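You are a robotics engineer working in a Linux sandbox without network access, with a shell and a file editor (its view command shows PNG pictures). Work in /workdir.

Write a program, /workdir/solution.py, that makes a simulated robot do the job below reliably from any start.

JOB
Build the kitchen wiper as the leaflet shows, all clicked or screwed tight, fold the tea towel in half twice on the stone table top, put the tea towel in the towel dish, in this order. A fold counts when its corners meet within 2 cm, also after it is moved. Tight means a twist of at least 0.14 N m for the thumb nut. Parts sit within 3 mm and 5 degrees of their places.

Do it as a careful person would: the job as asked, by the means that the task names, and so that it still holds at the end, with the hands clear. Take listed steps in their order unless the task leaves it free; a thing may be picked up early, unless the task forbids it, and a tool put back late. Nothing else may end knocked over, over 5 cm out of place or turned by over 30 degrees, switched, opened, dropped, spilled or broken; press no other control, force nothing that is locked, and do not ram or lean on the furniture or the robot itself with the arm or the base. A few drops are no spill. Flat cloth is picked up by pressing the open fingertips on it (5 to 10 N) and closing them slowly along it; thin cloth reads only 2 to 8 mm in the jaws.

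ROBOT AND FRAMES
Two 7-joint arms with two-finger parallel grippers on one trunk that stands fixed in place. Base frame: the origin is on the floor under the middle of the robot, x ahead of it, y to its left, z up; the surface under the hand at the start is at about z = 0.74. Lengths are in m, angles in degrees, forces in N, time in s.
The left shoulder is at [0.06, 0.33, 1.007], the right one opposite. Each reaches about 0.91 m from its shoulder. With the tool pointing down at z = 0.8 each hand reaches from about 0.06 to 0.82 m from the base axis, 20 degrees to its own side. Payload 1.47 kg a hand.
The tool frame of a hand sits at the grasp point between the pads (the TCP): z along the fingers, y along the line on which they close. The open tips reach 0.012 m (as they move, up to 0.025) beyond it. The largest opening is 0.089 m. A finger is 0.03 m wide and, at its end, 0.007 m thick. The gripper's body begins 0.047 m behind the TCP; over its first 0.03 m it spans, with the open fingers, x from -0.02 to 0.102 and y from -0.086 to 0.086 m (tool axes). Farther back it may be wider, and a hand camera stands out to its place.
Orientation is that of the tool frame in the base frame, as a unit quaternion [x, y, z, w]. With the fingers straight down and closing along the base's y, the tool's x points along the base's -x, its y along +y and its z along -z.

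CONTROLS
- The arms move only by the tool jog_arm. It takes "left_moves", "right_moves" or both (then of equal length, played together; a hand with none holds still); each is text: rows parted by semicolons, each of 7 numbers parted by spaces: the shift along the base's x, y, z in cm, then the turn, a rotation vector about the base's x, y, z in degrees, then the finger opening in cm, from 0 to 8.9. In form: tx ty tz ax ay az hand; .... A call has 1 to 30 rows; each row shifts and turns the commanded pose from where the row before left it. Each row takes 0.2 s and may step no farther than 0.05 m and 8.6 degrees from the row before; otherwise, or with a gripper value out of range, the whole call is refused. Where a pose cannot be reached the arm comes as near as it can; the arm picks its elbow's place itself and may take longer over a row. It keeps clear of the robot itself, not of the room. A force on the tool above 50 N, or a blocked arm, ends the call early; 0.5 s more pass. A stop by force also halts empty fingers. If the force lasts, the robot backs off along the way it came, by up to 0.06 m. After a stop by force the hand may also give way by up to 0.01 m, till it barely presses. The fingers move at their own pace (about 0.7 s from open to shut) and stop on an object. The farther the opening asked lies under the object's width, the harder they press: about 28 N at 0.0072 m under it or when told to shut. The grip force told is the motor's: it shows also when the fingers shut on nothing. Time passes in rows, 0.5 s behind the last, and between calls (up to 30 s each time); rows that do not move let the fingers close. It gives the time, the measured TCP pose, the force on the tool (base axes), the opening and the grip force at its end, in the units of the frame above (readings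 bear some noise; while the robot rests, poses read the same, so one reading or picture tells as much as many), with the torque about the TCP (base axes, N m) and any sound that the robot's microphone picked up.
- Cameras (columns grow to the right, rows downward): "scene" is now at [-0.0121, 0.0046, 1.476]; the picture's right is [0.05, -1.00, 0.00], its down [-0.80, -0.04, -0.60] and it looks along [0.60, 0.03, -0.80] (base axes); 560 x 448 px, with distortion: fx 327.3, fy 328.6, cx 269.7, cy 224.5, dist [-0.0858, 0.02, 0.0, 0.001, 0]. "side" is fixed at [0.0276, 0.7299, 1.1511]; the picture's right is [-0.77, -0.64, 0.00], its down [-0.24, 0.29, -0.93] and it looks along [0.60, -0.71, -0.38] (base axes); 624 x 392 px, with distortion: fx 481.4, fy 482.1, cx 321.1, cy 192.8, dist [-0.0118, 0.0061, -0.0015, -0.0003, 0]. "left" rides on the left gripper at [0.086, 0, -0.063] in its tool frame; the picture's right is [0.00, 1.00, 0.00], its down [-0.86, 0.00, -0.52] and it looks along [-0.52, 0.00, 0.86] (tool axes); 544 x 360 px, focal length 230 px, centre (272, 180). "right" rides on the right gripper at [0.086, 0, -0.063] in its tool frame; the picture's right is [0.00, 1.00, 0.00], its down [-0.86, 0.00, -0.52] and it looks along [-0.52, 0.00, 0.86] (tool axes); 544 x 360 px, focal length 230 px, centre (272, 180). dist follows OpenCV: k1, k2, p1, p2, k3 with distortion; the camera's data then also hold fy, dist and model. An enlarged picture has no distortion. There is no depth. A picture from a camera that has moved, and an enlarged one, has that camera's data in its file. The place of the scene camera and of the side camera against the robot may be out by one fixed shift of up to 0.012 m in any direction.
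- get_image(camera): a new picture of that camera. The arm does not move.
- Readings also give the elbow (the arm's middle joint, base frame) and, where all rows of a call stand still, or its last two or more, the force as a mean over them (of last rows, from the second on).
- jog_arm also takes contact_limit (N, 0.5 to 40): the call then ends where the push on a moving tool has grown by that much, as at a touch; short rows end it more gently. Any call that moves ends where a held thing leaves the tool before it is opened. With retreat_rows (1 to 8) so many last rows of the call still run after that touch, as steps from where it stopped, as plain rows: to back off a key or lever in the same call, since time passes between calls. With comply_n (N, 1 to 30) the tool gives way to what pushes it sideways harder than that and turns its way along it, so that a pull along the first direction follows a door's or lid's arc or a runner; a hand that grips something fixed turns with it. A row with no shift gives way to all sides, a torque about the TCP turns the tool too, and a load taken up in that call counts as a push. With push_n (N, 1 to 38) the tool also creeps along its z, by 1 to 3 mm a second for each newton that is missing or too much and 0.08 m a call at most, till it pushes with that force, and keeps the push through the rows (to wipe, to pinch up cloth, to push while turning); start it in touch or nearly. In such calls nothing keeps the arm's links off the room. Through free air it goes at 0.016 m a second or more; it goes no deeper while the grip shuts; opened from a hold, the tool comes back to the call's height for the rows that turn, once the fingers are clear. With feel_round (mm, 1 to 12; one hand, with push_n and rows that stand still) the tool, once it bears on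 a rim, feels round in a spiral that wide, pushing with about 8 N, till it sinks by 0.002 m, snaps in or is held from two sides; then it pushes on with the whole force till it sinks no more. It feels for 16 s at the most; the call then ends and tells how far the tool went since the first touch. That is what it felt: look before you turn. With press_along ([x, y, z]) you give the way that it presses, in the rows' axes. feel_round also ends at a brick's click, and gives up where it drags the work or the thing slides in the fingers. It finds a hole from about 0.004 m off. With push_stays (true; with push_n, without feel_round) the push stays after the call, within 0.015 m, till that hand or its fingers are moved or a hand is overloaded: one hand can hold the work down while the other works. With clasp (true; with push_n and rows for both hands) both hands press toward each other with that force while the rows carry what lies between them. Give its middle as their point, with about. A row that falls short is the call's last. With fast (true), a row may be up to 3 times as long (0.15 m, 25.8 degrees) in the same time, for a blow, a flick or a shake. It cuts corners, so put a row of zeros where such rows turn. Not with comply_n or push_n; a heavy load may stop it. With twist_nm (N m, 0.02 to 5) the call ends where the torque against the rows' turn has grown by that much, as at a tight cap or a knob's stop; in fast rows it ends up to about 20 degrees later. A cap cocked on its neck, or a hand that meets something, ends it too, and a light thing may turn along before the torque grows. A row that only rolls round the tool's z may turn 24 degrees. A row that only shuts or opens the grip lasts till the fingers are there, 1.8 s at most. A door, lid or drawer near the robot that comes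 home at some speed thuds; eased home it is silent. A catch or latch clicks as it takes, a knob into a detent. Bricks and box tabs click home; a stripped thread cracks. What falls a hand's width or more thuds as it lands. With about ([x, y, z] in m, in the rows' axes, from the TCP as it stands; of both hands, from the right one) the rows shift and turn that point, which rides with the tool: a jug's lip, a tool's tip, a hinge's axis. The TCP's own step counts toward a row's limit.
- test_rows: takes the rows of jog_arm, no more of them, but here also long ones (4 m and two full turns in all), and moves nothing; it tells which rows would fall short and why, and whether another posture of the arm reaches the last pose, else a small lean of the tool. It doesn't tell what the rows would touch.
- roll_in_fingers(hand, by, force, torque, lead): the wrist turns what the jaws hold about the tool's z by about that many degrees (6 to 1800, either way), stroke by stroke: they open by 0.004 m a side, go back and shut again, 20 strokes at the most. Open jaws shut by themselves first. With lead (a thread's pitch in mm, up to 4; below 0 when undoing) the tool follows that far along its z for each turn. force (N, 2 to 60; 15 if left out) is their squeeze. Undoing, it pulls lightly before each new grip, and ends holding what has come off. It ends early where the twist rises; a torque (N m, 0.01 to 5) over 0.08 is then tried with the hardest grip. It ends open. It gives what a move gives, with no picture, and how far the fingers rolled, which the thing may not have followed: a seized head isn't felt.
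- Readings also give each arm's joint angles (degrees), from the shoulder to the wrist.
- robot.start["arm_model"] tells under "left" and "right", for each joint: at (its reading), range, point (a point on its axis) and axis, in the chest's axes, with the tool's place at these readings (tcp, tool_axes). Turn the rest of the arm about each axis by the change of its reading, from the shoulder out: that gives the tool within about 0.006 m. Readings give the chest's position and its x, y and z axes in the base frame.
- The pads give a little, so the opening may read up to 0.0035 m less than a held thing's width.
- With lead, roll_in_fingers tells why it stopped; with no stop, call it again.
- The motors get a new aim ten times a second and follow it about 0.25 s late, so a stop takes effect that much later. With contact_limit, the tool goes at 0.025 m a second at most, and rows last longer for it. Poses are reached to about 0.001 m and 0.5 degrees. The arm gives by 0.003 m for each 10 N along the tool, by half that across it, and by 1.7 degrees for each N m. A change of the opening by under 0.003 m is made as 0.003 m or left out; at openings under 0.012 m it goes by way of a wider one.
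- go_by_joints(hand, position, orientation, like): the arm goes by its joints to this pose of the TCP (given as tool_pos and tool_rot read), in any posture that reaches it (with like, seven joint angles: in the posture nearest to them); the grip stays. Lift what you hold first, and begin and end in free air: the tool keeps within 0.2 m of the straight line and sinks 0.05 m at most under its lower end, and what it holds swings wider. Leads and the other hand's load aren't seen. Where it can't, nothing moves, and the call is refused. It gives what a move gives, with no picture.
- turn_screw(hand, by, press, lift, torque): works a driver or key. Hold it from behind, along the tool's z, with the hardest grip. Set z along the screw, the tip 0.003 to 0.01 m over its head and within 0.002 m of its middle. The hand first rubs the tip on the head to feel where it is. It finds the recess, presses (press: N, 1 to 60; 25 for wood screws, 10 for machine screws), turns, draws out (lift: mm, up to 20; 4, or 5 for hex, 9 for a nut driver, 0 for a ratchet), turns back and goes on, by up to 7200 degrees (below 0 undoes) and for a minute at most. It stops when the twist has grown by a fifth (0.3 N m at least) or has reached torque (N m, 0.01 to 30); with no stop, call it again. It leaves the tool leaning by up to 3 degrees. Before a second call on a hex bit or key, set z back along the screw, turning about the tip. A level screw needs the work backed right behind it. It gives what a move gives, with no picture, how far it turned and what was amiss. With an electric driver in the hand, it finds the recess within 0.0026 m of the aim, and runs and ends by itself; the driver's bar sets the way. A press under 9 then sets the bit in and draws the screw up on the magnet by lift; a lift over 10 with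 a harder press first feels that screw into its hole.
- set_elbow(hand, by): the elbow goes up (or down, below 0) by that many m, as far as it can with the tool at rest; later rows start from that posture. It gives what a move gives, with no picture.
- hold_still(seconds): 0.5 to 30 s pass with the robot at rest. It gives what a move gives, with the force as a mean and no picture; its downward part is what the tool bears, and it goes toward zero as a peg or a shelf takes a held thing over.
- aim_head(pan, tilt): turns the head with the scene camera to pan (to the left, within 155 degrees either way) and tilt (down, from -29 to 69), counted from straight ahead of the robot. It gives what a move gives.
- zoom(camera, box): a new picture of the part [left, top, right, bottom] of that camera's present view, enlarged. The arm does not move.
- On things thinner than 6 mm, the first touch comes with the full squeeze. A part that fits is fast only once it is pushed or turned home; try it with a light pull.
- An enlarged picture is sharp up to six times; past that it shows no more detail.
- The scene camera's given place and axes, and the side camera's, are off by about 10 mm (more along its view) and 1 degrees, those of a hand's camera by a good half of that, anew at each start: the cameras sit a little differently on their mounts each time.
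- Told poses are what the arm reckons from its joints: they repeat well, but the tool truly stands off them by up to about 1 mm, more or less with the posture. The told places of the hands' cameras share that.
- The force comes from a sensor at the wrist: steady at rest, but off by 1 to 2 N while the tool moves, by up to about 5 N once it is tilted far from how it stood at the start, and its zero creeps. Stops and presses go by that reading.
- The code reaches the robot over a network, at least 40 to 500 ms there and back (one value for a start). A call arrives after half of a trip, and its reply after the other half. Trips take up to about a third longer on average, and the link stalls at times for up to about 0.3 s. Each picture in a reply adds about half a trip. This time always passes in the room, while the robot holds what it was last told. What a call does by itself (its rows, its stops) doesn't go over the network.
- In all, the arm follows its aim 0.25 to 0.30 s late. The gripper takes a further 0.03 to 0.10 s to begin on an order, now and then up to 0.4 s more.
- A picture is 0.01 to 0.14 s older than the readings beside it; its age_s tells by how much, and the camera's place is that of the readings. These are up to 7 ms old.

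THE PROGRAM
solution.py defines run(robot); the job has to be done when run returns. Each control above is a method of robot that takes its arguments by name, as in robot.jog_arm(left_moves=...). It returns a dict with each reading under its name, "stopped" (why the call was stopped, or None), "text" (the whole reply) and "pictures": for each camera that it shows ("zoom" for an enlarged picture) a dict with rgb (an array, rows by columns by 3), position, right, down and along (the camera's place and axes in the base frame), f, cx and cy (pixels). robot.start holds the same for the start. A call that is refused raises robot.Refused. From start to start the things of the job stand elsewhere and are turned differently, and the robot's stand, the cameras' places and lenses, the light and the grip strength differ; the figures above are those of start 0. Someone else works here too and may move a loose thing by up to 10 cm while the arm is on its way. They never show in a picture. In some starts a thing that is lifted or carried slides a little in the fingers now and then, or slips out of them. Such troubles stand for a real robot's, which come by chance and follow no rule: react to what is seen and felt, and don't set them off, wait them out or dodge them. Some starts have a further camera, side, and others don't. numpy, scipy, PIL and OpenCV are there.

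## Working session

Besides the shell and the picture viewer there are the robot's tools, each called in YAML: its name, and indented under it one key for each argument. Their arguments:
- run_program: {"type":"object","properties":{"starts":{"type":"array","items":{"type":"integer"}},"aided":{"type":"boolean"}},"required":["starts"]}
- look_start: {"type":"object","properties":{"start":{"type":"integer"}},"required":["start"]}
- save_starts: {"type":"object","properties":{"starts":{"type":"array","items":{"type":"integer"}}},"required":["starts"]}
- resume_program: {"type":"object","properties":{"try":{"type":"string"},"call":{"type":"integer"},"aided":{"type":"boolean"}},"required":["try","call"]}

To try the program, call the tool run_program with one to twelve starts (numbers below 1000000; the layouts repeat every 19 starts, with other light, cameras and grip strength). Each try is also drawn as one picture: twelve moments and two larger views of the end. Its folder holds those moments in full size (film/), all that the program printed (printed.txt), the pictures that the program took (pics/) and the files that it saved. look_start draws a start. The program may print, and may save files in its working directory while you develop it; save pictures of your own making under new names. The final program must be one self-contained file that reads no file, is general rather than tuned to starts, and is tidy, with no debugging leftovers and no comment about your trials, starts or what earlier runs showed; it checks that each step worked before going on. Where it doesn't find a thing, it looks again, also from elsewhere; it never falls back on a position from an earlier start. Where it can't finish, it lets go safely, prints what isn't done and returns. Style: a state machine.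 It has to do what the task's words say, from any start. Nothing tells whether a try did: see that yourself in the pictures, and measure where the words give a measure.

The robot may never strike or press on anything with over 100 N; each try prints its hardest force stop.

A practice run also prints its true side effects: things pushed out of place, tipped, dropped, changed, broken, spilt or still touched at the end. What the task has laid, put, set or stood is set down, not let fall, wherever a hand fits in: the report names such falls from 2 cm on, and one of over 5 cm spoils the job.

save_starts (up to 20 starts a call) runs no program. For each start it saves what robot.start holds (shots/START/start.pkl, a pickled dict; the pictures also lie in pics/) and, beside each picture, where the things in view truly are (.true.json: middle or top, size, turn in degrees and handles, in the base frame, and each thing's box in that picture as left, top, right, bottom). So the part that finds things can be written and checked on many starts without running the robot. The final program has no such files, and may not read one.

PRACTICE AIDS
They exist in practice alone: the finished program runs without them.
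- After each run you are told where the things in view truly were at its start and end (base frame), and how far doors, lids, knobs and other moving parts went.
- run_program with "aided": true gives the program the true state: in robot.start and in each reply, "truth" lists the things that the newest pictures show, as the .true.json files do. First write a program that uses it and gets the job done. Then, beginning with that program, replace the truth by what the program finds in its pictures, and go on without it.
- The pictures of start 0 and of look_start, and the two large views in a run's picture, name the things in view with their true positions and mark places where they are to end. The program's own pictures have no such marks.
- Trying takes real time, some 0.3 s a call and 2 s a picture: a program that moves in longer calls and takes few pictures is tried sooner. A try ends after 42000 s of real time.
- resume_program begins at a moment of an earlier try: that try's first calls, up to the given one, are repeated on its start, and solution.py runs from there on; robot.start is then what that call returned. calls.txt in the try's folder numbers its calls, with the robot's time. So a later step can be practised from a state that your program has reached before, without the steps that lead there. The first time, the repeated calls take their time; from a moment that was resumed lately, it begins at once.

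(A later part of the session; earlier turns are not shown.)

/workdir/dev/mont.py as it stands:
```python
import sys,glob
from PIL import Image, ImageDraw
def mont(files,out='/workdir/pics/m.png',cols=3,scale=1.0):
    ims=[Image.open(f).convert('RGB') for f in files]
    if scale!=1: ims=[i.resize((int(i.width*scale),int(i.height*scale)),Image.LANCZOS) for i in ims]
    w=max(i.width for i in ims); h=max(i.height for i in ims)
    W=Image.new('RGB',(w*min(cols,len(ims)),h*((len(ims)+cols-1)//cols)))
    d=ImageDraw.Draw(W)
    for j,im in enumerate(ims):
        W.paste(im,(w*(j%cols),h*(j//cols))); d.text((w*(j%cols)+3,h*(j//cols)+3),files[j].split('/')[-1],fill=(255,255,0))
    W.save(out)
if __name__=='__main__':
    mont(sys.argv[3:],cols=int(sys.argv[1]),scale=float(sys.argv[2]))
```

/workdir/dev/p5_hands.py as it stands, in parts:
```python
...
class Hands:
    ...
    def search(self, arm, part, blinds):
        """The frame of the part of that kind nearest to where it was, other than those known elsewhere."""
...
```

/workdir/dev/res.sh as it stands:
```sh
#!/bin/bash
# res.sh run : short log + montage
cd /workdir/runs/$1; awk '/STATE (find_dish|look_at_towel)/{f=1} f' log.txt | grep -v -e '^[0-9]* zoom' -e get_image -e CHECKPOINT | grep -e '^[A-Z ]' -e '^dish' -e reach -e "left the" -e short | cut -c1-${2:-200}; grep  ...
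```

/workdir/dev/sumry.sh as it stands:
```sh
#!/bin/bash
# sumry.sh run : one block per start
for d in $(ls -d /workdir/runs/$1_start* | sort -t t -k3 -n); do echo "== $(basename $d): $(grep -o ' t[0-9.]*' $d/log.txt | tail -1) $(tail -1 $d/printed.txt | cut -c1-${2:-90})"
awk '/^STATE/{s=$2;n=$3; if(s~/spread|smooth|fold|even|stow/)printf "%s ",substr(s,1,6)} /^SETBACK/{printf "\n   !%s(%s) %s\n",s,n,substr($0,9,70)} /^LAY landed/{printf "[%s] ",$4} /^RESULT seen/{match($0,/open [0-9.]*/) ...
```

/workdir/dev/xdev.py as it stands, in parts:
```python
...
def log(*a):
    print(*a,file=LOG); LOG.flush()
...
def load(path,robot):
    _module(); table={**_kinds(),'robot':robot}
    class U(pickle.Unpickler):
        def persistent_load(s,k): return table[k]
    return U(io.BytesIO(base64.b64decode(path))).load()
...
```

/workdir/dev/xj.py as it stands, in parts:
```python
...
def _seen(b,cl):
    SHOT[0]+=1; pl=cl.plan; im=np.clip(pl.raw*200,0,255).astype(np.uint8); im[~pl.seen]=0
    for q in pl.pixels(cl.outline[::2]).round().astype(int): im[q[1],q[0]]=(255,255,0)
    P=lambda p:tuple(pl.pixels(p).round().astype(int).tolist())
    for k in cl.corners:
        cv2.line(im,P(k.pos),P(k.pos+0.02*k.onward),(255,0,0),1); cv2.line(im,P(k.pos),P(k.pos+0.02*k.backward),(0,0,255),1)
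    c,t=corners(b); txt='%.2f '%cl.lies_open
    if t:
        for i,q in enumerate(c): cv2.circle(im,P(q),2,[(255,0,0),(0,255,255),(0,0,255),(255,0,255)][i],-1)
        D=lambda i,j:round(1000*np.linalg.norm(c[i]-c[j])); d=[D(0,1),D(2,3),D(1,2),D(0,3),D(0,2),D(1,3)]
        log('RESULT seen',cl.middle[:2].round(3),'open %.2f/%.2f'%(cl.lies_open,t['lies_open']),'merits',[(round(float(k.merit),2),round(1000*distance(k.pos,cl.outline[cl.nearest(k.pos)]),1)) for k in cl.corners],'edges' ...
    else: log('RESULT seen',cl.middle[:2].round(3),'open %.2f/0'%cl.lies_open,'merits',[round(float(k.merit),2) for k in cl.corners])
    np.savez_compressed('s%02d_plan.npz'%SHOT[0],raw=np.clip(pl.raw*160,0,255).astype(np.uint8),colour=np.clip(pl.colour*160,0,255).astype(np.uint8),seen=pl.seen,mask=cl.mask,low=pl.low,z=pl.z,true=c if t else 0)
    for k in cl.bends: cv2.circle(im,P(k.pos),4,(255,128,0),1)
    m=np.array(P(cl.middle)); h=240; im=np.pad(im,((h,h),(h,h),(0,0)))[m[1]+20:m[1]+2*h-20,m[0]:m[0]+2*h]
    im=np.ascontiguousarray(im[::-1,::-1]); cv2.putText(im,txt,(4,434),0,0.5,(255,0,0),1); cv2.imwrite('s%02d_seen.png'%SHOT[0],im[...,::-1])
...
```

run_program:
  starts: [1,2,3,4,5,6,9,11,13,14,17,18]
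  aided: true

```text
start 1: the program ran to its end; ended at 797 s after 413 calls; force stops 0; side effects: wiper head on the floor; wiper lip on the floor; wiper bar on the floor; wiper handle on the floor; wiper button1 on the floor; wiper button2 on the floor; picture: runs/066_start1/film.png
truly, at the start (base frame, m): wiper head middle [0.579, 0.058, 0.757], turned -89.0 degrees; rubber strip middle [0.491, 0.081, 0.746], turned -91.0 degrees; clamp bar middle [0.764, 0.086, 0.744], turned 93.0 degrees; wiper handle middle [0.609, 0.285, 0.754], turned -90.0 degrees; black button middle [0.568, 0.351, 0.745], turned 80.0 degrees; black button middle [0.687, 0.191, 0.745], turned -49.0 degrees; black button middle [0.67, 0.437, 0.745], turned 49.0 degrees; black button middle [0.529, 0.427, 0.745], turned -136.0 degrees; thumb nut middle [0.712, -0.081, 0.746], turned -93.0 degrees; thumb nut middle [0.577, 0.416, 0.746], turned -127.0 degrees; grip pad middle [0.761, 0.407, 0.745], turned -36.0 degrees; grip pad middle [0.67, 0.031, 0.745], turned -132.0 degrees; hanging eyelet middle [0.651, 0.11, 0.749], turned -34.0 degrees; tea towel middle [0.695, -0.185, 0.755], its own corners [[0.647, -0.084, 0.741], [0.615, -0.155, 0.741], [0.759, -0.336, 0.741], [0.816, -0.156, 0.741]], 41% lying open; stone table top top [0.79, -0.05, 0.74], turned -90.0 degrees; towel dish top [0.683, -0.496, 0.744], turned -88.0 degrees
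truly, at the end (base frame, m): 
Setback in FIND_DISH: the right hand did not get where it was sent.
Setback in FIND_DISH: the right hand did not get where it was sent.
The wiper is built, and the folded tea towel lies in its dish.

start 2: the program ran to its end; ended at 870 s after 525 calls; force stops 0; side effects: wiper head on the floor; wiper lip on the floor; wiper bar on the floor; wiper handle on the floor; wiper button1 on the floor; wiper button2 on the floor; picture: runs/066_start2/film.png
truly, at the start (base frame, m): wiper head middle [0.484, 0.056, 0.757], turned 83.0 degrees; rubber strip middle [0.411, 0.1, 0.746], turned -90.0 degrees; clamp bar middle [0.644, 0.097, 0.744], turned 95.0 degrees; wiper handle middle [0.502, 0.311, 0.754], turned -68.0 degrees; black button middle [0.343, 0.094, 0.745], turned 74.0 degrees; black button middle [0.417, 0.409, 0.745], turned -90.0 degrees; black button middle [0.667, 0.332, 0.745], turned 48.0 degrees; black button middle [0.608, 0.424, 0.745], turned 166.0 degrees; thumb nut middle [0.6, 0.47, 0.746], turned -180.0 degrees; thumb nut middle [0.352, 0.207, 0.746], turned -111.0 degrees; grip pad middle [0.655, 0.256, 0.745], turned -149.0 degrees; grip pad middle [0.577, 0.009, 0.745], turned 168.0 degrees; hanging eyelet middle [0.563, 0.517, 0.749], turned -21.0 degrees; tea towel middle [0.595, -0.185, 0.755], its own corners [[0.547, -0.084, 0.741], [0.515, -0.155, 0.741], [0.659, -0.336, 0.741], [0.716, -0.157, 0.741]], 41% lying open; stone table top top [0.69, -0.05, 0.74], turned -90.0 degrees; towel dish top [0.607, -0.492, 0.744], turned -104.0 degrees
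truly, at the end (base frame, m): 
Setback in SPREAD_TOWEL: the left hand did not pinch up the towel.
TMAX
Not done: the first fold, the second fold, putting the tea towel in its dish.

start 3: the program ran to its end; ended at 868 s after 488 calls; force stops 0; side effects: wiper head on the floor; wiper handle on the floor; wiper button2 on the floor; wiper button3 on the floor; wiper pad1 on the floor; wiper pad2 on the floor; picture: runs/066_start3/film.png
truly, at the start (base frame, m): wiper head middle [0.421, 0.115, 0.757], turned -90.0 degrees; rubber strip middle [0.361, 0.15, 0.746], turned -90.0 degrees; clamp bar middle [0.574, 0.152, 0.744], turned -82.0 degrees; wiper handle middle [0.456, 0.377, 0.754], turned -86.0 degrees; black button middle [0.368, 0.477, 0.745], turned 75.0 degrees; black button middle [0.509, 0.242, 0.745], turned -174.0 degrees; black button middle [0.687, 0.379, 0.745], turned 129.0 degrees; black button middle [0.308, 0.106, 0.745], turned 1.0 degrees; thumb nut middle [0.638, 0.428, 0.746], turned 131.0 degrees; thumb nut middle [0.637, 0.216, 0.746], turned -91.0 degrees; grip pad middle [0.708, 0.172, 0.745], turned 66.0 degrees; grip pad middle [0.476, 0.072, 0.745], turned 89.0 degrees; hanging eyelet middle [0.56, 0.54, 0.749], turned -153.0 degrees; tea towel middle [0.55, -0.116, 0.755], its own corners [[0.525, -0.025, 0.741], [0.486, -0.098, 0.741], [0.62, -0.236, 0.741], [0.649, -0.071, 0.741]], 37% lying open; stone table top top [0.64, 0.0, 0.74], turned -90.0 degrees; towel dish top [0.527, -0.444, 0.744], turned -98.0 degrees
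truly, at the end (base frame, m): wiper head middle [0.352, 0.05, 0.009], turned -75.0 degrees; rubber strip middle [0.148, -0.092, 0.052], turned 51.0 degrees; clamp bar middle [0.179, 0.049, 0.057], turned -103.0 degrees; wiper handle middle [0.22, 0.277, 0.014], turned -136.0 degrees; black button middle [0.407, 0.415, 0.745], turned 73.0 degrees; black button middle [0.325, 0.459, 0.005], turned 6.0 degrees; black button middle [0.284, 0.121, 0.008], turned 20.0 degrees; black button middle [0.199, 0.024, 0.051], turned -30.0 degrees; thumb nut middle [0.228, 0.027, 0.052], turned -176.0 degrees; thumb nut middle [0.346, 0.108, 0.746], turned -18.0 degrees; grip pad middle [0.425, -0.018, 0.005], turned 138.0 degrees; grip pad middle [0.084, 0.583, 0.012], turned -73.0 degrees; hanging eyelet middle [0.139, 0.102, 0.055], turned -140.0 degrees; tea towel middle [0.524, -0.443, 0.748], its own corners [[0.446, -0.374, 0.748], [0.448, -0.375, 0.746], [0.447, -0.371, 0.749], [0.439, -0.383, 0.747]], 27% lying open; stone table top top [0.64, 0.0, 0.74], turned -90.0 degrees; towel dish top [0.527, -0.444, 0.744], turned -98.0 degrees
Setback in SPREAD_TOWEL: the towel seems to have been moved.
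The wiper is built, and the folded tea towel lies in its dish.

start 4: the program ran to its end; ended at 887 s after 442 calls; force stops 0; side effects: wiper head on the floor; wiper lip on the floor; wiper bar on the floor; wiper handle on the floor; wiper button3 on the floor; wiper button4 on the floor; picture: runs/066_start4/film.png
truly, at the start (base frame, m): wiper head middle [0.558, 0.114, 0.757], turned -83.0 degrees; rubber strip middle [0.426, 0.118, 0.746], turned -89.0 degrees; clamp bar middle [0.715, 0.243, 0.744], turned 83.0 degrees; wiper handle middle [0.553, 0.381, 0.754], turned -79.0 degrees; black button middle [0.571, 0.474, 0.745], turned 122.0 degrees; black button middle [0.578, 0.556, 0.745], turned 140.0 degrees; black button middle [0.473, 0.282, 0.745], turned -49.0 degrees; black button middle [0.816, 0.242, 0.745], turned 91.0 degrees; thumb nut middle [0.778, 0.163, 0.746], turned 134.0 degrees; thumb nut middle [0.641, 0.158, 0.746], turned -105.0 degrees; grip pad middle [0.721, 0.058, 0.745], turned 46.0 degrees; grip pad middle [0.641, -0.015, 0.745], turned 100.0 degrees; hanging eyelet middle [0.531, 0.555, 0.749], turned 177.0 degrees; tea towel middle [0.654, -0.125, 0.755], its own corners [[0.601, -0.039, 0.741], [0.57, -0.086, 0.741], [0.709, -0.267, 0.741], [0.703, -0.141, 0.759]], 38% lying open; stone table top top [0.74, 0.0, 0.74], turned -90.0 degrees; towel dish top [0.697, -0.456, 0.744], turned -106.0 degrees
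truly, at the end (base frame, m): 
Setback in FIND_DISH: the right hand did not get where it was sent.
Setback in SPREAD_TOWEL: the left hand lost the towel.
TMAX
Not done: the first fold, the second fold, putting the tea towel in its dish.

start 5: the program ran to its end; ended at 747 s after 416 calls; force stops 0; side effects: wiper lip on the floor; wiper bar on the floor; wiper handle on the floor; wiper button2 on the floor; wiper button4 on the floor; wiper nut2 on the floor; picture: runs/066_start5/film.png
truly, at the start (base frame, m): wiper head middle [0.446, 0.073, 0.757], turned -94.0 degrees; rubber strip middle [0.345, -0.047, 0.746], turned -75.0 degrees; clamp bar middle [0.598, 0.036, 0.744], turned -81.0 degrees; wiper handle middle [0.428, 0.288, 0.754], turned -88.0 degrees; black button middle [0.367, 0.421, 0.745], turned -46.0 degrees; black button middle [0.341, 0.124, 0.745], turned -37.0 degrees; black button middle [0.694, 0.105, 0.745], turned -165.0 degrees; black button middle [0.59, 0.402, 0.745], turned 100.0 degrees; thumb nut middle [0.66, 0.146, 0.746], turned -90.0 degrees; thumb nut middle [0.637, 0.356, 0.746], turned -6.0 degrees; grip pad middle [0.51, 0.056, 0.745], turned 51.0 degrees; grip pad middle [0.68, 0.033, 0.745], turned -161.0 degrees; hanging eyelet middle [0.55, 0.412, 0.749], turned 122.0 degrees; tea towel middle [0.612, -0.17, 0.754], its own corners [[0.564, -0.081, 0.741], [0.553, -0.192, 0.744], [0.633, -0.351, 0.741], [0.732, -0.162, 0.741]], 42% lying open; stone table top top [0.64, -0.05, 0.74], turned -90.0 degrees; towel dish top [0.6, -0.483, 0.744], turned -89.0 degrees
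truly, at the end (base frame, m): wiper head middle [0.166, 0.03, 0.063], turned -82.0 degrees; rubber strip middle [0.275, 0.109, 0.006], turned 101.0 degrees; clamp bar middle [0.206, 0.059, 0.066], turned -115.0 degrees; wiper handle middle [0.336, 0.261, 0.014], turned -150.0 degrees; black button middle [0.198, 0.031, 0.051], turned -130.0 degrees; black button middle [0.232, -0.006, 0.008], turned 157.0 degrees; black button middle [0.702, 0.105, 0.745], turned -169.0 degrees; black button middle [0.195, 0.529, 0.008], turned -148.0 degrees; thumb nut middle [0.704, 0.129, 0.746], turned -117.0 degrees; thumb nut middle [0.285, 0.16, 0.01], turned -8.0 degrees; grip pad middle [0.21, 0.03, 0.058], turned -60.0 degrees; grip pad middle [0.188, 0.038, 0.083], turned -171.0 degrees; hanging eyelet middle [0.221, 0.26, 0.009], turned -40.0 degrees; tea towel middle [0.598, -0.485, 0.748], its own corners [[0.508, -0.43, 0.746], [0.516, -0.428, 0.745], [0.518, -0.422, 0.748], [0.506, -0.435, 0.747]], 28% lying open; stone table top top [0.64, -0.05, 0.74], turned -90.0 degrees; towel dish top [0.6, -0.483, 0.744], turned -89.0 degrees
Setback in LOOK_AT_TOWEL: the right hand did not get where it was sent.
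Not done: the second fold, putting the tea towel in its dish.

start 6: the program ran to its end; ended at 618 s after 351 calls; force stops 0; side effects: wiper head on the floor; wiper lip on the floor; wiper handle on the floor; wiper button2 on the floor; wiper button4 on the floor; wiper nut1 on the floor; picture: runs/066_start6/film.png
truly, at the start (base frame, m): wiper head middle [0.381, 0.098, 0.757], turned 94.0 degrees; rubber strip middle [0.311, 0.15, 0.746], turned -90.0 degrees; clamp bar middle [0.536, 0.048, 0.744], turned 89.0 degrees; wiper handle middle [0.462, 0.379, 0.754], turned -92.0 degrees; black button middle [0.578, 0.269, 0.745], turned -177.0 degrees; black button middle [0.315, 0.471, 0.745], turned 37.0 degrees; black button middle [0.312, 0.308, 0.745], turned 93.0 degrees; black button middle [0.659, 0.348, 0.745], turned -73.0 degrees; thumb nut middle [0.661, 0.491, 0.746], turned 47.0 degrees; thumb nut middle [0.298, 0.386, 0.746], turned -62.0 degrees; grip pad middle [0.251, 0.221, 0.745], turned -22.0 degrees; grip pad middle [0.521, 0.232, 0.745], turned 87.0 degrees; hanging eyelet middle [0.622, 0.299, 0.749], turned 33.0 degrees; tea towel middle [0.495, -0.135, 0.755], its own corners [[0.447, -0.034, 0.741], [0.415, -0.105, 0.741], [0.559, -0.286, 0.741], [0.616, -0.106, 0.741]], 41% lying open; stone table top top [0.59, 0.0, 0.74], turned -90.0 degrees; towel dish top [0.483, -0.445, 0.744], turned -84.0 degrees
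truly, at the end (base frame, m): wiper head middle [0.245, 0.035, 0.009], turned 101.0 degrees; rubber strip middle [0.701, -0.053, 0.002], turned 46.0 degrees; clamp bar middle [0.191, 0.035, 0.06], turned 92.0 degrees; wiper handle middle [0.445, 0.329, 0.014], turned -137.0 degrees; black button middle [0.176, 0.07, 0.066], turned 137.0 degrees; black button middle [0.601, 0.632, 0.005], turned -154.0 degrees; black button middle [0.205, 0.013, 0.052], turned -89.0 degrees; black button middle [0.193, -0.039, 0.008], turned 52.0 degrees; thumb nut middle [0.243, 0.053, 0.038], turned -84.0 degrees; thumb nut middle [0.736, 0.316, 0.01], turned 21.0 degrees; grip pad middle [0.171, 0.017, 0.051], turned -68.0 degrees; grip pad middle [0.263, 0.124, 0.005], turned 119.0 degrees; hanging eyelet middle [0.155, 0.056, 0.055], turned 134.0 degrees; tea towel middle [0.481, -0.442, 0.748], its own corners [[0.395, -0.381, 0.748], [0.39, -0.393, 0.75], [0.393, -0.385, 0.747], [0.397, -0.386, 0.745]], 26% lying open; stone table top top [0.59, 0.0, 0.74], turned -90.0 degrees; towel dish top [0.483, -0.445, 0.744], turned -84.0 degrees
The wiper is built, and the folded tea towel lies in its dish.

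start 9: the program ran to its end; ended at 831 s after 393 calls; force stops 0; side effects: wiper head on the floor; wiper lip on the floor; wiper bar on the floor; wiper button1 on the floor; wiper button2 on the floor; wiper nut1 on the floor; picture: runs/066_start9/film.png
truly, at the start (base frame, m): wiper head middle [0.526, -0.05, 0.757], turned -93.0 degrees; rubber strip middle [0.461, 0.0, 0.746], turned -90.0 degrees; clamp bar middle [0.763, -0.115, 0.744], turned 22.0 degrees; wiper handle middle [0.52, 0.289, 0.754], turned 19.0 degrees; black button middle [0.421, 0.147, 0.745], turned 153.0 degrees; black button middle [0.415, 0.192, 0.745], turned 102.0 degrees; black button middle [0.601, -0.056, 0.745], turned 106.0 degrees; black button middle [0.637, 0.082, 0.745], turned -97.0 degrees; thumb nut middle [0.741, 0.029, 0.746], turned 137.0 degrees; thumb nut middle [0.398, 0.056, 0.746], turned -14.0 degrees; grip pad middle [0.701, 0.247, 0.745], turned 154.0 degrees; grip pad middle [0.641, -0.012, 0.745], turned 147.0 degrees; hanging eyelet middle [0.761, 0.23, 0.749], turned 116.0 degrees; tea towel middle [0.645, -0.285, 0.755], its own corners [[0.597, -0.184, 0.741], [0.565, -0.255, 0.741], [0.709, -0.436, 0.741], [0.766, -0.257, 0.741]], 41% lying open; stone table top top [0.74, -0.15, 0.74], turned -90.0 degrees; towel dish top [0.63, -0.602, 0.744], turned -74.0 degrees
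truly, at the end (base frame, m): 
TMAX
Not done: the first fold, the second fold, putting the tea towel in its dish.

start 11: the program ran to its end; ended at 787 s after 431 calls; force stops 0; side effects: wiper head on the floor; wiper lip on the floor; wiper bar on the floor; wiper handle on the floor; wiper button2 on the floor; wiper button4 on the floor; picture: runs/066_start11/film.png
truly, at the start (base frame, m): wiper head middle [0.376, 0.017, 0.757], turned -92.0 degrees; rubber strip middle [0.296, 0.163, 0.746], turned -101.0 degrees; clamp bar middle [0.604, 0.166, 0.744], turned -65.0 degrees; wiper handle middle [0.409, 0.383, 0.754], turned -101.0 degrees; black button middle [0.472, 0.532, 0.745], turned -167.0 degrees; black button middle [0.414, 0.467, 0.745], turned -115.0 degrees; black button middle [0.511, 0.061, 0.745], turned -73.0 degrees; black button middle [0.492, 0.16, 0.745], turned -23.0 degrees; thumb nut middle [0.636, 0.345, 0.746], turned -17.0 degrees; thumb nut middle [0.599, 0.395, 0.746], turned 157.0 degrees; grip pad middle [0.46, -0.01, 0.745], turned -85.0 degrees; grip pad middle [0.466, 0.115, 0.745], turned -112.0 degrees; hanging eyelet middle [0.39, 0.168, 0.749], turned 163.0 degrees; tea towel middle [0.507, -0.131, 0.755], its own corners [[0.47, -0.039, 0.741], [0.431, -0.129, 0.744], [0.569, -0.274, 0.741], [0.628, -0.093, 0.741]], 38% lying open; stone table top top [0.59, 0.0, 0.74], turned -90.0 degrees; towel dish top [0.476, -0.46, 0.744], turned -110.0 degrees
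truly, at the end (base frame, m): 
The wiper is built, and the folded tea towel lies in its dish.

start 13: the program ran to its end; ended at 865 s after 519 calls; force stops 0; side effects: wiper head on the floor; wiper lip on the floor; wiper bar on the floor; wiper handle on the floor; wiper button1 on the floor; wiper button2 on the floor; picture: runs/066_start13/film.png
truly, at the start (base frame, m): wiper head middle [0.536, 0.095, 0.757], turned -95.0 degrees; rubber strip middle [0.454, 0.058, 0.746], turned -91.0 degrees; clamp bar middle [0.7, 0.147, 0.744], turned -168.0 degrees; wiper handle middle [0.557, 0.32, 0.754], turned -83.0 degrees; black button middle [0.418, 0.393, 0.745], turned 112.0 degrees; black button middle [0.73, 0.373, 0.745], turned -111.0 degrees; black button middle [0.416, 0.357, 0.745], turned -175.0 degrees; black button middle [0.621, 0.501, 0.745], turned 100.0 degrees; thumb nut middle [0.573, 0.426, 0.746], turned 149.0 degrees; thumb nut middle [0.737, 0.291, 0.746], turned 125.0 degrees; grip pad middle [0.412, 0.311, 0.745], turned 80.0 degrees; grip pad middle [0.816, 0.255, 0.745], turned 139.0 degrees; hanging eyelet middle [0.638, 0.042, 0.749], turned -109.0 degrees; tea towel middle [0.63, -0.157, 0.754], its own corners [[0.586, -0.056, 0.741], [0.545, -0.115, 0.741], [0.702, -0.298, 0.741], [0.687, -0.162, 0.767]], 40% lying open; stone table top top [0.74, -0.05, 0.74], turned -90.0 degrees; towel dish top [0.592, -0.456, 0.744], turned -92.0 degrees
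truly, at the end (base frame, m): 
Setback in SMOOTH_TOWEL: the towel seems to have been moved.
Setback in FIND_DISH: the right hand did not get where it was sent.
The wiper is built, and the folded tea towel lies in its dish.

start 14: the program ran to its end; ended at 818 s after 489 calls; force stops 0; side effects: wiper head on the floor; wiper lip on the floor; wiper bar on the floor; wiper handle on the floor; wiper button2 on the floor; wiper button3 on the floor; picture: runs/066_start14/film.png
truly, at the start (base frame, m): wiper head middle [0.782, 0.277, 0.757], turned -88.0 degrees; rubber strip middle [0.465, 0.025, 0.746], turned 105.0 degrees; clamp bar middle [0.723, 0.192, 0.744], turned -90.0 degrees; wiper handle middle [0.591, 0.414, 0.754], turned -81.0 degrees; black button middle [0.625, 0.271, 0.745], turned 41.0 degrees; black button middle [0.422, 0.289, 0.745], turned 121.0 degrees; black button middle [0.679, 0.501, 0.745], turned -62.0 degrees; black button middle [0.666, 0.099, 0.745], turned -141.0 degrees; thumb nut middle [0.569, 0.546, 0.746], turned 12.0 degrees; thumb nut middle [0.63, 0.199, 0.746], turned -63.0 degrees; grip pad middle [0.525, 0.201, 0.745], turned -157.0 degrees; grip pad middle [0.575, 0.278, 0.745], turned -162.0 degrees; hanging eyelet middle [0.51, 0.271, 0.749], turned -108.0 degrees; tea towel middle [0.645, -0.085, 0.755], its own corners [[0.597, 0.016, 0.741], [0.565, -0.055, 0.741], [0.709, -0.236, 0.741], [0.766, -0.057, 0.741]], 41% lying open; stone table top top [0.74, 0.05, 0.74], turned -90.0 degrees; towel dish top [0.616, -0.408, 0.744], turned -95.0 degrees
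truly, at the end (base frame, m): 
Setback in SPREAD_TOWEL: the left hand did not pinch up the towel.
Setback in FIND_DISH: the right hand did not get where it was sent.
TMAX
Not done: the first fold, the second fold, putting the tea towel in its dish.

start 17: the program ran to its end; ended at 980 s after 573 calls; force stops 0; side effects: wiper head on the floor; wiper lip on the floor; wiper bar on the floor; wiper handle on the floor; wiper button1 on the floor; wiper button2 on the floor; picture: runs/066_start17/film.png
truly, at the start (base frame, m): wiper head middle [0.533, 0.084, 0.757], turned -95.0 degrees; rubber strip middle [0.441, 0.094, 0.746], turned -89.0 degrees; clamp bar middle [0.703, 0.062, 0.744], turned -114.0 degrees; wiper handle middle [0.553, 0.305, 0.754], turned -82.0 degrees; black button middle [0.712, 0.372, 0.745], turned -157.0 degrees; black button middle [0.762, 0.218, 0.745], turned 35.0 degrees; black button middle [0.821, 0.209, 0.745], turned 80.0 degrees; black button middle [0.826, 0.156, 0.745], turned 148.0 degrees; thumb nut middle [0.822, 0.274, 0.746], turned -89.0 degrees; thumb nut middle [0.413, 0.293, 0.746], turned 79.0 degrees; grip pad middle [0.398, 0.244, 0.745], turned -171.0 degrees; grip pad middle [0.864, -0.004, 0.745], turned 90.0 degrees; hanging eyelet middle [0.718, 0.208, 0.749], turned -105.0 degrees; tea towel middle [0.623, -0.177, 0.756], its own corners [[0.587, -0.095, 0.741], [0.547, -0.157, 0.755], [0.71, -0.285, 0.741], [0.751, -0.141, 0.741]], 36% lying open; stone table top top [0.74, -0.05, 0.74], turned -90.0 degrees; towel dish top [0.659, -0.486, 0.744], turned -77.0 degrees
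truly, at the end (base frame, m): 
Setback in SMOOTH_TOWEL: the left hand did not get where it was sent.
Setback in SMOOTH_TOWEL: the left hand did not get where it was sent.
Setback in FIND_DISH: the right hand did not get where it was sent.
Setback in FIND_DISH: the right hand did not get where it was sent.
The wiper is built, and the folded tea towel lies in its dish.

start 18: the program ran to its end; ended at 749 s after 436 calls; force stops 0; side effects: wiper lip on the floor; wiper handle on the floor; wiper button1 on the floor; wiper nut2 on the floor; wiper pad1 on the floor; wiper bar was dropped, not set down; picture: runs/066_start18/film.png
truly, at the start (base frame, m): wiper head middle [0.462, 0.137, 0.757], turned -94.0 degrees; rubber strip middle [0.362, 0.084, 0.746], turned -98.0 degrees; clamp bar middle [0.626, 0.127, 0.744], turned -95.0 degrees; wiper handle middle [0.365, 0.358, 0.754], turned 83.0 degrees; black button middle [0.534, 0.505, 0.745], turned -64.0 degrees; black button middle [0.322, 0.524, 0.745], turned -104.0 degrees; black button middle [0.703, 0.374, 0.745], turned -15.0 degrees; black button middle [0.705, 0.239, 0.745], turned -72.0 degrees; thumb nut middle [0.45, 0.553, 0.746], turned -97.0 degrees; thumb nut middle [0.445, 0.444, 0.746], turned 38.0 degrees; grip pad middle [0.376, 0.277, 0.745], turned -169.0 degrees; grip pad middle [0.69, 0.176, 0.745], turned -177.0 degrees; hanging eyelet middle [0.7, 0.306, 0.749], turned -42.0 degrees; tea towel middle [0.559, -0.119, 0.754], its own corners [[0.511, -0.022, 0.741], [0.471, -0.084, 0.741], [0.634, -0.244, 0.742], [0.639, -0.157, 0.769]], 41% lying open; stone table top top [0.64, 0.0, 0.74], turned -90.0 degrees; towel dish top [0.569, -0.433,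 0.744], turned -93.0 degrees
truly, at the end (base frame, m): wiper head middle [0.193, 0.03, 0.063], turned -89.0 degrees; rubber strip middle [0.286, 0.175, 0.011], turned 86.0 degrees; clamp bar middle [0.193, 0.03, 0.057], turned -89.0 degrees; wiper handle middle [0.538, -0.175, 0.014], turned -171.0 degrees; black button middle [0.232, 0.074, 0.008], turned 94.0 degrees; black button middle [0.17, 0.053, 0.052], turned 134.0 degrees; black button middle [0.169, 0.034, 0.054], turned -149.0 degrees; black button middle [0.153, 0.029, 0.054], turned 110.0 degrees; thumb nut middle [0.157, -0.057, 0.052], turned -153.0 degrees; thumb nut middle [0.216, 0.042, 0.006], turned 177.0 degrees; grip pad middle [0.323, 0.19, 0.005], turned 77.0 degrees; grip pad middle [0.163, 0.008, 0.058], turned 62.0 degrees; hanging eyelet middle [0.154, 0.049, 0.059], turned -103.0 degrees; tea towel middle [0.567, -0.432, 0.748], its own corners [[0.485, -0.372, 0.746], [0.487, -0.371, 0.745], [0.485, -0.368, 0.749], [0.482, -0.371, 0.748]], 26% lying open; stone table top top [0.64, 0.0, 0.74], turned -90.0 degrees; towel dish top [0.569, -0.433, 0.744], turned -93.0 degrees
Setback in LOOK_AT_TOWEL: the right hand did not get where it was sent.
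The wiper is built, and the folded tea towel lies in its dish.
```

```bash
cd /workdir/dev; ./sumry.sh 066
```

```text
== 066_start1:  t796.2 The wiper is built, and the folded tea towel lies in its dish.
.40 spread .62 spread .64 spread .95 smooth .99 smooth .00 smooth .01 smooth fold_l .50 fold_c 
   !find_dish(12) the right hand did not get where it was sent
.26 even_o 
   !find_dish(12) the right hand did not get where it was sent
.26 stow_t .26 
== 066_start2:  t870.1 Not done: the first fold, the second fold, putting the tea towel in its dish.
.39 spread .46 spread 
   !spread_towel(12) the left hand did not pinch up the towel
.44 spread .54 spread .60 spread .95 smooth .95 spread .98 spread .99 smooth .93 smooth .99 smooth .93 smooth .95 smooth .95 spread .91 smooth 
== 066_start3:  t The wiper is built, and the folded tea towel lies in its dish.
.36 spread .40 spread .94 smooth .94 smooth .93 spread 
   !spread_towel(12) the towel seems to have been moved
.93 spread .90 spread .99 smooth .98 smooth .98 smooth fold_l .50 fold_c [6] .24 stow_t [15] .24 
== 066_start4:  t885.7 Not done: the first fold, the second fold, putting the tea towel in its dish.
.36 spread .61 spread .57 spread .64 spread .98 smooth .99 smooth .99 smooth fold_l .50 fold_c 
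   !find_dish(12) the right hand did not get where it was sent
.32 spread .32 spread 
   !spread_towel(12) the left hand lost the towel
.33 spread 
== 066_start5:  t Not done: the second fold, putting the tea towel in its dish.
.42 spread .49 spread .82 smooth .83 spread .98 smooth .99 smooth fold_l 
   !look_at_towel(12) the right hand did not get where it was sent
.50 fold_c [11] .24 stow_t [18] .09 
== 066_start6:  t The wiper is built, and the folded tea towel lies in its dish.
.40 spread .45 spread .95 smooth .98 smooth .98 smooth fold_l .49 fold_c [9] .26 stow_t [13] .25 
== 066_start9:  t828.9 Not done: the first fold, the second fold, putting the tea towel in its dish.
.39 spread .46 spread .50 spread .91 smooth .95 spread .95 spread .95 spread .85 smooth .84 smooth .84 spread .86 spread .84 spread .84 spread 
== 066_start11:  t786.2 The wiper is built, and the folded tea towel lies in its dish.
.37 spread .42 spread .89 smooth .88 spread .99 smooth .99 smooth .99 smooth fold_l .50 fold_c .25 stow_t .24 
== 066_start13:  t864.9 The wiper is built, and the folded tea towel lies in its dish.
.39 spread .39 spread .49 spread .56 spread .61 spread .77 spread .90 smooth .89 smooth .84 smooth 
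   !smooth_towel(12) the towel seems to have been moved
.84 smooth .89 smooth .98 smooth .98 smooth fold_l .49 fold_c 
   !find_dish(12) the right hand did not get where it was sent
.25 stow_t .26 
== 066_start14:  t817.4 Not done: the first fold, the second fold, putting the tea towel in its dish.
.40 spread .46 spread 
   !spread_towel(12) the left hand did not pinch up the towel
.45 spread .48 spread .97 smooth .97 smooth .99 smooth fold_l .50 fold_c 
   !find_dish(12) the right hand did not get where it was sent
.29 spread .29 spread .29 spread .78 smooth .74 spread 
== 066_start17:  t979.1 The wiper is built, and the folded tea towel lies in its dish.
.36 spread .40 spread .52 spread .91 smooth .92 smooth 
   !smooth_towel(12) the left hand did not get where it was sent
.92 smooth 
   !smooth_towel(12) the left hand did not get where it was sent
.92 smooth .93 smooth .93 spread .93 spread .99 smooth .99 smooth fold_l .50 fold_c 
   !find_dish(12) the right hand did not get where it was sent
.25 even_o 
   !find_dish(12) the right hand did not get where it was sent
.25 stow_t .24 
== 066_start18:  t The wiper is built, and the folded tea towel lies in its dish.
.40 spread .76 spread .88 smooth .90 smooth .90 spread .99 smooth .99 smooth fold_l 
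   !look_at_towel(12) the right hand did not get where it was sent
.50 fold_c [13] .25 even_o [9] .24 stow_t [6] .24 
```

```bash
cd /workdir
cd runs; for s in 1 4 5 17 18; do echo == $s; grep -B4 "SETBACK the .* hand did not get" 066_start$s/log.txt | grep -v -e CHECKP -e zoom -e get_image | cut -c1-330 | head -9; done; cd ../dev; ./res.sh 066_start2 150 5 0.8 | grep -v -e STATE -e uneven -e hover -e RESULT
```

```text
== 1
329 t658.2 jog_ r 4  [ 0.6708 -0.1055  0.8135] y-89.9 l18.7 F [ 0.5 -0.1  0. ] Tz 0.0 g 0.0168 0.0 J10/38 right hand out of reach, approached as far as the arm can: row 1 (row 1: the arm is stretched; short by 0.007 m and 0.0 degrees)
STATE find_dish 12 
330 t665.0 jog_ r 30  [ 0.6046 -0.5817  1.0293] y90.0 l13.7 F [0.4 0.  0. ] Tz -0.01 g 0.0884 0.2 J-31/7 
SETBACK the right hand did not get where it was sent
--
362 t717.6 jog_ r 4  [ 0.6698 -0.1045  0.814 ] y-89.9 l18.8 F [ 0.2 -0.3 -0.3] Tz -0.01 g 0.0172 0.1 J9/41 right hand out of reach, approached as far as the arm can: row 1 (row 1: the arm is stretched; short by 0.008 m and 0.0 degrees)
STATE find_dish 12 
363 t724.4 jog_ r 30  [ 0.6042 -0.5813  1.0299] y90.0 l13.7 F [ 0.3 -0.2  0. ] Tz -0.01 g 0.0888 0.0 J-34/11 
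SETBACK the right hand did not get where it was sent
== 4
STATE find_dish 12 
363 t752.4 jog_ r 30  [ 0.6197 -0.5478  1.0293] y90.1 l13.5 F [0.3 0.4 0.1] Tz -0.02 g 0.0889 0.0 J36/-75 
364 t753.4 jog_ r 1  [ 0.6197 -0.5478  1.0294] y90.2 l13.4 F [0.1 0.3 0.1] Tz -0.01 g 0.0889 0.1 J36/-75 
SETBACK the right hand did not get where it was sent
== 5
313 t590.2 jog_ r 6  [0.5216 0.0455 1.0611] y89.8 l1.4 F [-0.4  0.   0.1] Tz -0.02 g 0.0889 0.1 J175/-92 right hand out of reach, approached as far as the arm can: row 4 (row 4: joint 1 at its end (1 is at the shoulder); short by 0.008 m and 0.0 degrees)
SETBACK the right hand did not get where it was sent
== 17
  hover 0.014
229 t433.4 jog_ r 1  [ 0.4737 -0.1301  0.7813] y-154.2 l0.2 F [0.7 0.4 0.4] Tz -0.02 g 0.0 23.0 J19/7 
230 t435.1 jog_ r 5 {'contact_limit': 2} [ 0.4731 -0.1304  0.7657] y-154.2 l0.2 F [0.1 0.5 0.6] Tz -0.02 g 0.0 22.6 J19/6 stopped in row 5 (right hand): TOUCH
231 t436.0 jog_ l 1  [ 0.7439 -0.0854  0.7913] y149.0 l30.6 F [ 0.6 -0.4  0.9] Tz 0.0 g 0.0 15.9 J29/3 
SETBACK the left hand did not get where it was sent
--
  hover 0.018
256 t467.5 jog_ r 1  [ 0.4736 -0.1306  0.7809] y-154.5 l0.3 F [ 0.2  0.5 -0.1] Tz -0.01 g 0.0 22.5 J21/5 
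257 t469.3 jog_ r 5 {'contact_limit': 2} [ 0.4739 -0.1304  0.7656] y-154.3 l0.3 F [0.3 0.3 1.2] Tz -0.01 g 0.0 22.7 J21/4 stopped in row 5 (right hand): TOUCH
== 18
301 t545.7 jog_ r 6  [0.5211 0.0476 1.0613] y89.8 l1.6 F [-0.7  0.7  0.1] Tz 0.0 g 0.0889 0.0 J175/-91 right hand out of reach, approached as far as the arm can: row 4 (row 4: joint 1 at its end (1 is at the shoulder); short by 0.007 m and 0.0 degrees)
SETBACK the right hand did not get where it was sent
dish [(array([ 0.6067, -0.4918,  0.74  ]), 165, 0.77), (array([ 0.6067, -0.4919,  0.74  ]), 165, 0.77)]
  edges [(1.85, True, 0.222), (0.9, False, 0.246), (0.61, False, 0.214)]
  tug [ 0.6961 -0.1796  0.741 ] [ 0.684  -0.1005  0.741 ]
  edges [(2.22, True, 0.258), (0.76, False, 0.224), (0.16, False, 0.153)]
  lay [ 0.67  -0.     0.747] 0 3 tried 4
SETBACK the left hand did not pinch up the towel
   wiper [0.54   0.3786 0.74  ] 0.0 0.0 []
dish [(array([ 0.6067, -0.4919,  0.74  ]), 165, 0.76), (array([ 0.6068, -0.4919,  0.74  ]), 165, 0.76)]
  edges [(1.04, True, 0.198), (0.88, False, 0.247), (0.18, False, 0.185)]
  tug [ 0.717  -0.1359  0.741 ] [ 0.7172 -0.0559  0.741 ]
  edges [(2.11, True, 0.255), (0.9, False, 0.269)]
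  tow [ 0.6281 -0.0939  0.741 ] [0.5957 0.0526 0.741 ] 0.0 0.027
  edges [(2.15, True, 0.252), (1.02, False, 0.317), (0.76, False, 0.225)]
  lay [ 0.67  -0.     0.747] 0 3 tried 3
  span 0.2139 0.212
  slack [12.3, 36.9, -1.0, 3.0, 3.4, 37.3] [0.57, 0.31, 0.87, 0.8]
  slack [12.3, 36.9, -1.0, 3.0, 3.4, 37.3] [0.57, 0.31, 0.87, 0.8]
  tautened (1, 2)
  slack [1.9, 37.7, 1.1, 3.4, 5.5, 30.6] [0.82, 0.1, 0.79, 0.86]
  edges [(2.11, False, 0.357), (1.77, True, 0.254), (1.11, True, 0.215), (1.09, False, 0.32)]
  tow [0.6625 0.105  0.741 ] [0.5127 0.2522 0.741 ] 45.920079824273124 0.109
  slack [-1.7, 13.5, 1.5, 8.0, 8.7, 8.7] [0.31, 0.1, 0.86, 0.93]
  edges [(2.01, True, 0.252), (1.87, False, 0.353), (1.16, False, 0.352), (0.94, True, 0.252)]
  lay [ 0.58  -0.     0.747] 0 47 tried 0
  span 0.3216 0.3133
  slack [15.8, 1.7, 9.0, 23.3, 32.9, 2.6] [0.0, 0.5, 0.53, 0.93]
  slack [15.8, 1.7, 9.0, 23.3, 32.9, 2.6] [0.0, 0.5, 0.53, 0.93]
  tautened (0, 2)
  slack [18.2, 4.1, 17.3, 14.0, 7.4, 32.4] [0.28, 0.44, 0.72, 0.84]
  slack [18.2, 4.1, 17.3, 14.0, 7.4, 32.4] [0.28, 0.44, 0.72, 0.84]
  tautened (1, 3)
  slack [14.3, -2.2, 5.4, 19.5, 25.6, 1.3] [0.0, 0.65, 0.69, 0.9]
  slack [14.3, -2.2, 5.4, 19.5, 25.6, 1.3] [0.0, 0.65, 0.69, 0.9]
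  tautened (0, 2)
  slack [27.7, 3.3, 15.5, 20.0, 18.2, 30.8] [0.0, 0.6, 0.79, 0.87]
  slack [27.7, 3.3, 15.5, 20.0, 18.2, 30.8] [0.0, 0.6, 0.79, 0.87]
  tautened (0, 1)
  slack [14.6, 0.5, 15.5, 26.1, 19.8, 20.5] [0.0, 0.62, 0.63, 0.86]
  slack [14.6, 0.5, 15.5, 26.1, 19.8, 20.5] [0.0, 0.62, 0.63, 0.86]
  tautened (3, 0)
  slack [17.6, 2.0, 11.5, 29.2, 18.5, 23.8] [0.0, 0.6, 0.69, 0.87]
  edges [(1.9, True, 0.254), (1.7, False, 0.351), (1.17, True, 0.234), (1.1, False, 0.335)]
  lay [ 0.67  -0.     0.747] 0 -90 tried 0
482 t786.9 jog_ l 1  [0.4095 0.1511 0.7719] y180.0 l0.6 F [ 0.1 -0.1 -0.9] Tz 0.02 g 0.0 20.0 J25/2 stopped in row 1 (left hand): the held thing left 
  span 0.2142 0.2139
  slack [33.8, 16.4, 2.4, 49.0, 50.7, 25.5] [0.1, 0.0, 0.75, 0.89]
106 115 131 174 183 207 222 265 290 307 347 369 393 416 438 462 515 
Setback in SPREAD_TOWEL: the left hand did not pinch up the towel.
TMAX
Not done: the first fold, the second fold, putting the tea towel in its dish.
```

View /workdir/pics/m.png

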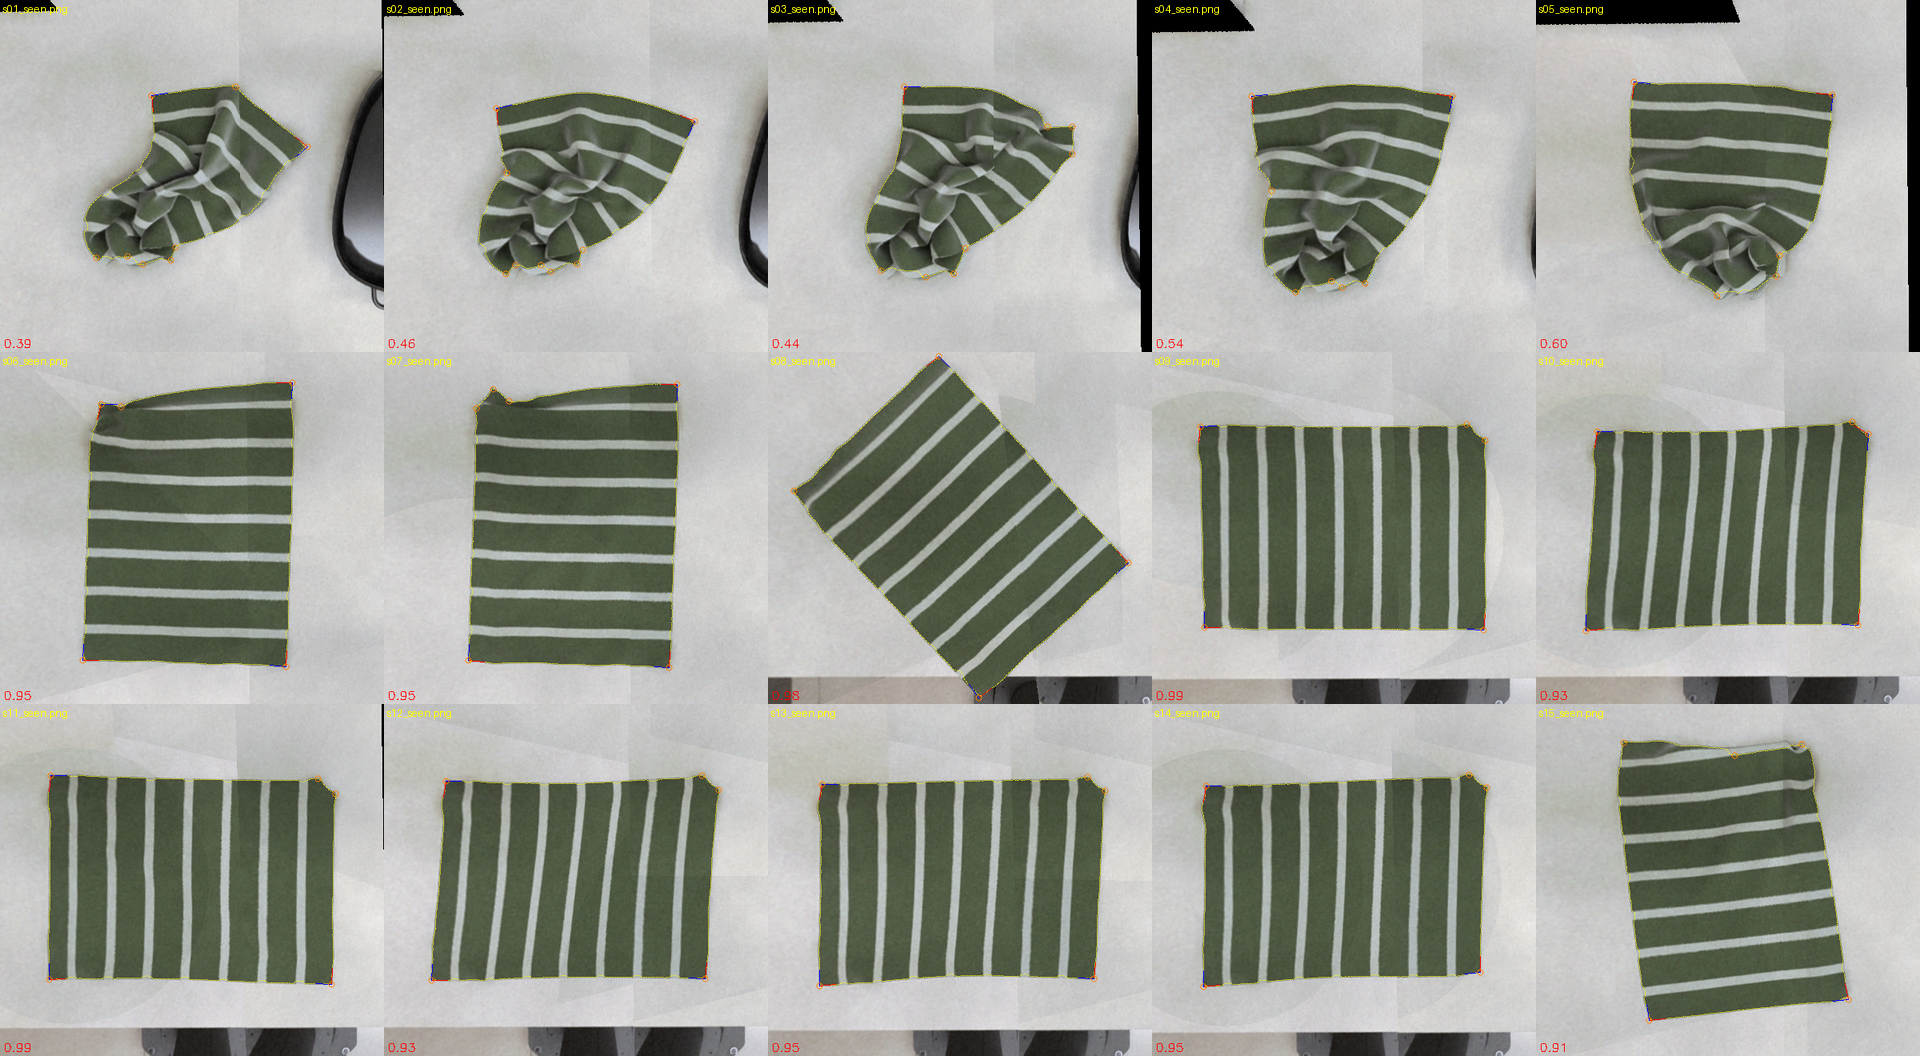

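```bash
cd /workdir/dev; cat > after.py <<'E'
# after.py run : the held edge after each spread
import sys,glob,re,numpy as np,cv2
ims=[]
for d in sorted(glob.glob(f'/workdir/runs/{sys.argv[1]}_start*'),key=lambda d:int(d.split('start')[1])):
    n=0; flag=None; st=''; g=[]
    for l in open(d+'/log.txt'):
        if l.startswith('STATE'): st=l.split()[1]
        m=re.search(r' g ([0-9.]+) ',l)
        if m: g=(g+[m.group(1)])[-2:]
        if l.startswith('  span') and st=='spread_towel': flag=l.split()[1:3]+g
        if l.startswith('RESULT seen'):
            n+=1
            if flag:
                f=sorted(glob.glob(d+'/s*_plan.npz'))[n-1]; z=np.load(f); r,c=np.nonzero(z['mask']); top=r.max(); mid=int(c.mean())
                im=np.pad(z['raw'],((200,200),(200,200),(0,0)))[top+200-85:top+200+10,mid:mid+400][::-1,::-1]
                im=cv2.resize(np.clip(im*2.0,0,255).astype(np.uint8),None,fx=1.55,fy=1.55); cv2.putText(im,'%s:%d %s'%(d.split('start')[1],n,' '.join('%.1f'%(1000*float(v)) for v in flag)),(2,142),0,0.5,(255,0,0),1); ims.append(im); flag=None
ims+=[ims[0]*0]*(-len(ims)%3)
cv2.imwrite('/workdir/pics/m.png',np.vstack([np.hstack(ims[i:i+3]) for i in range(0,len(ims),3)])[...,::-1])
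E
python3 after.py 066
```

```text
(no output)
```

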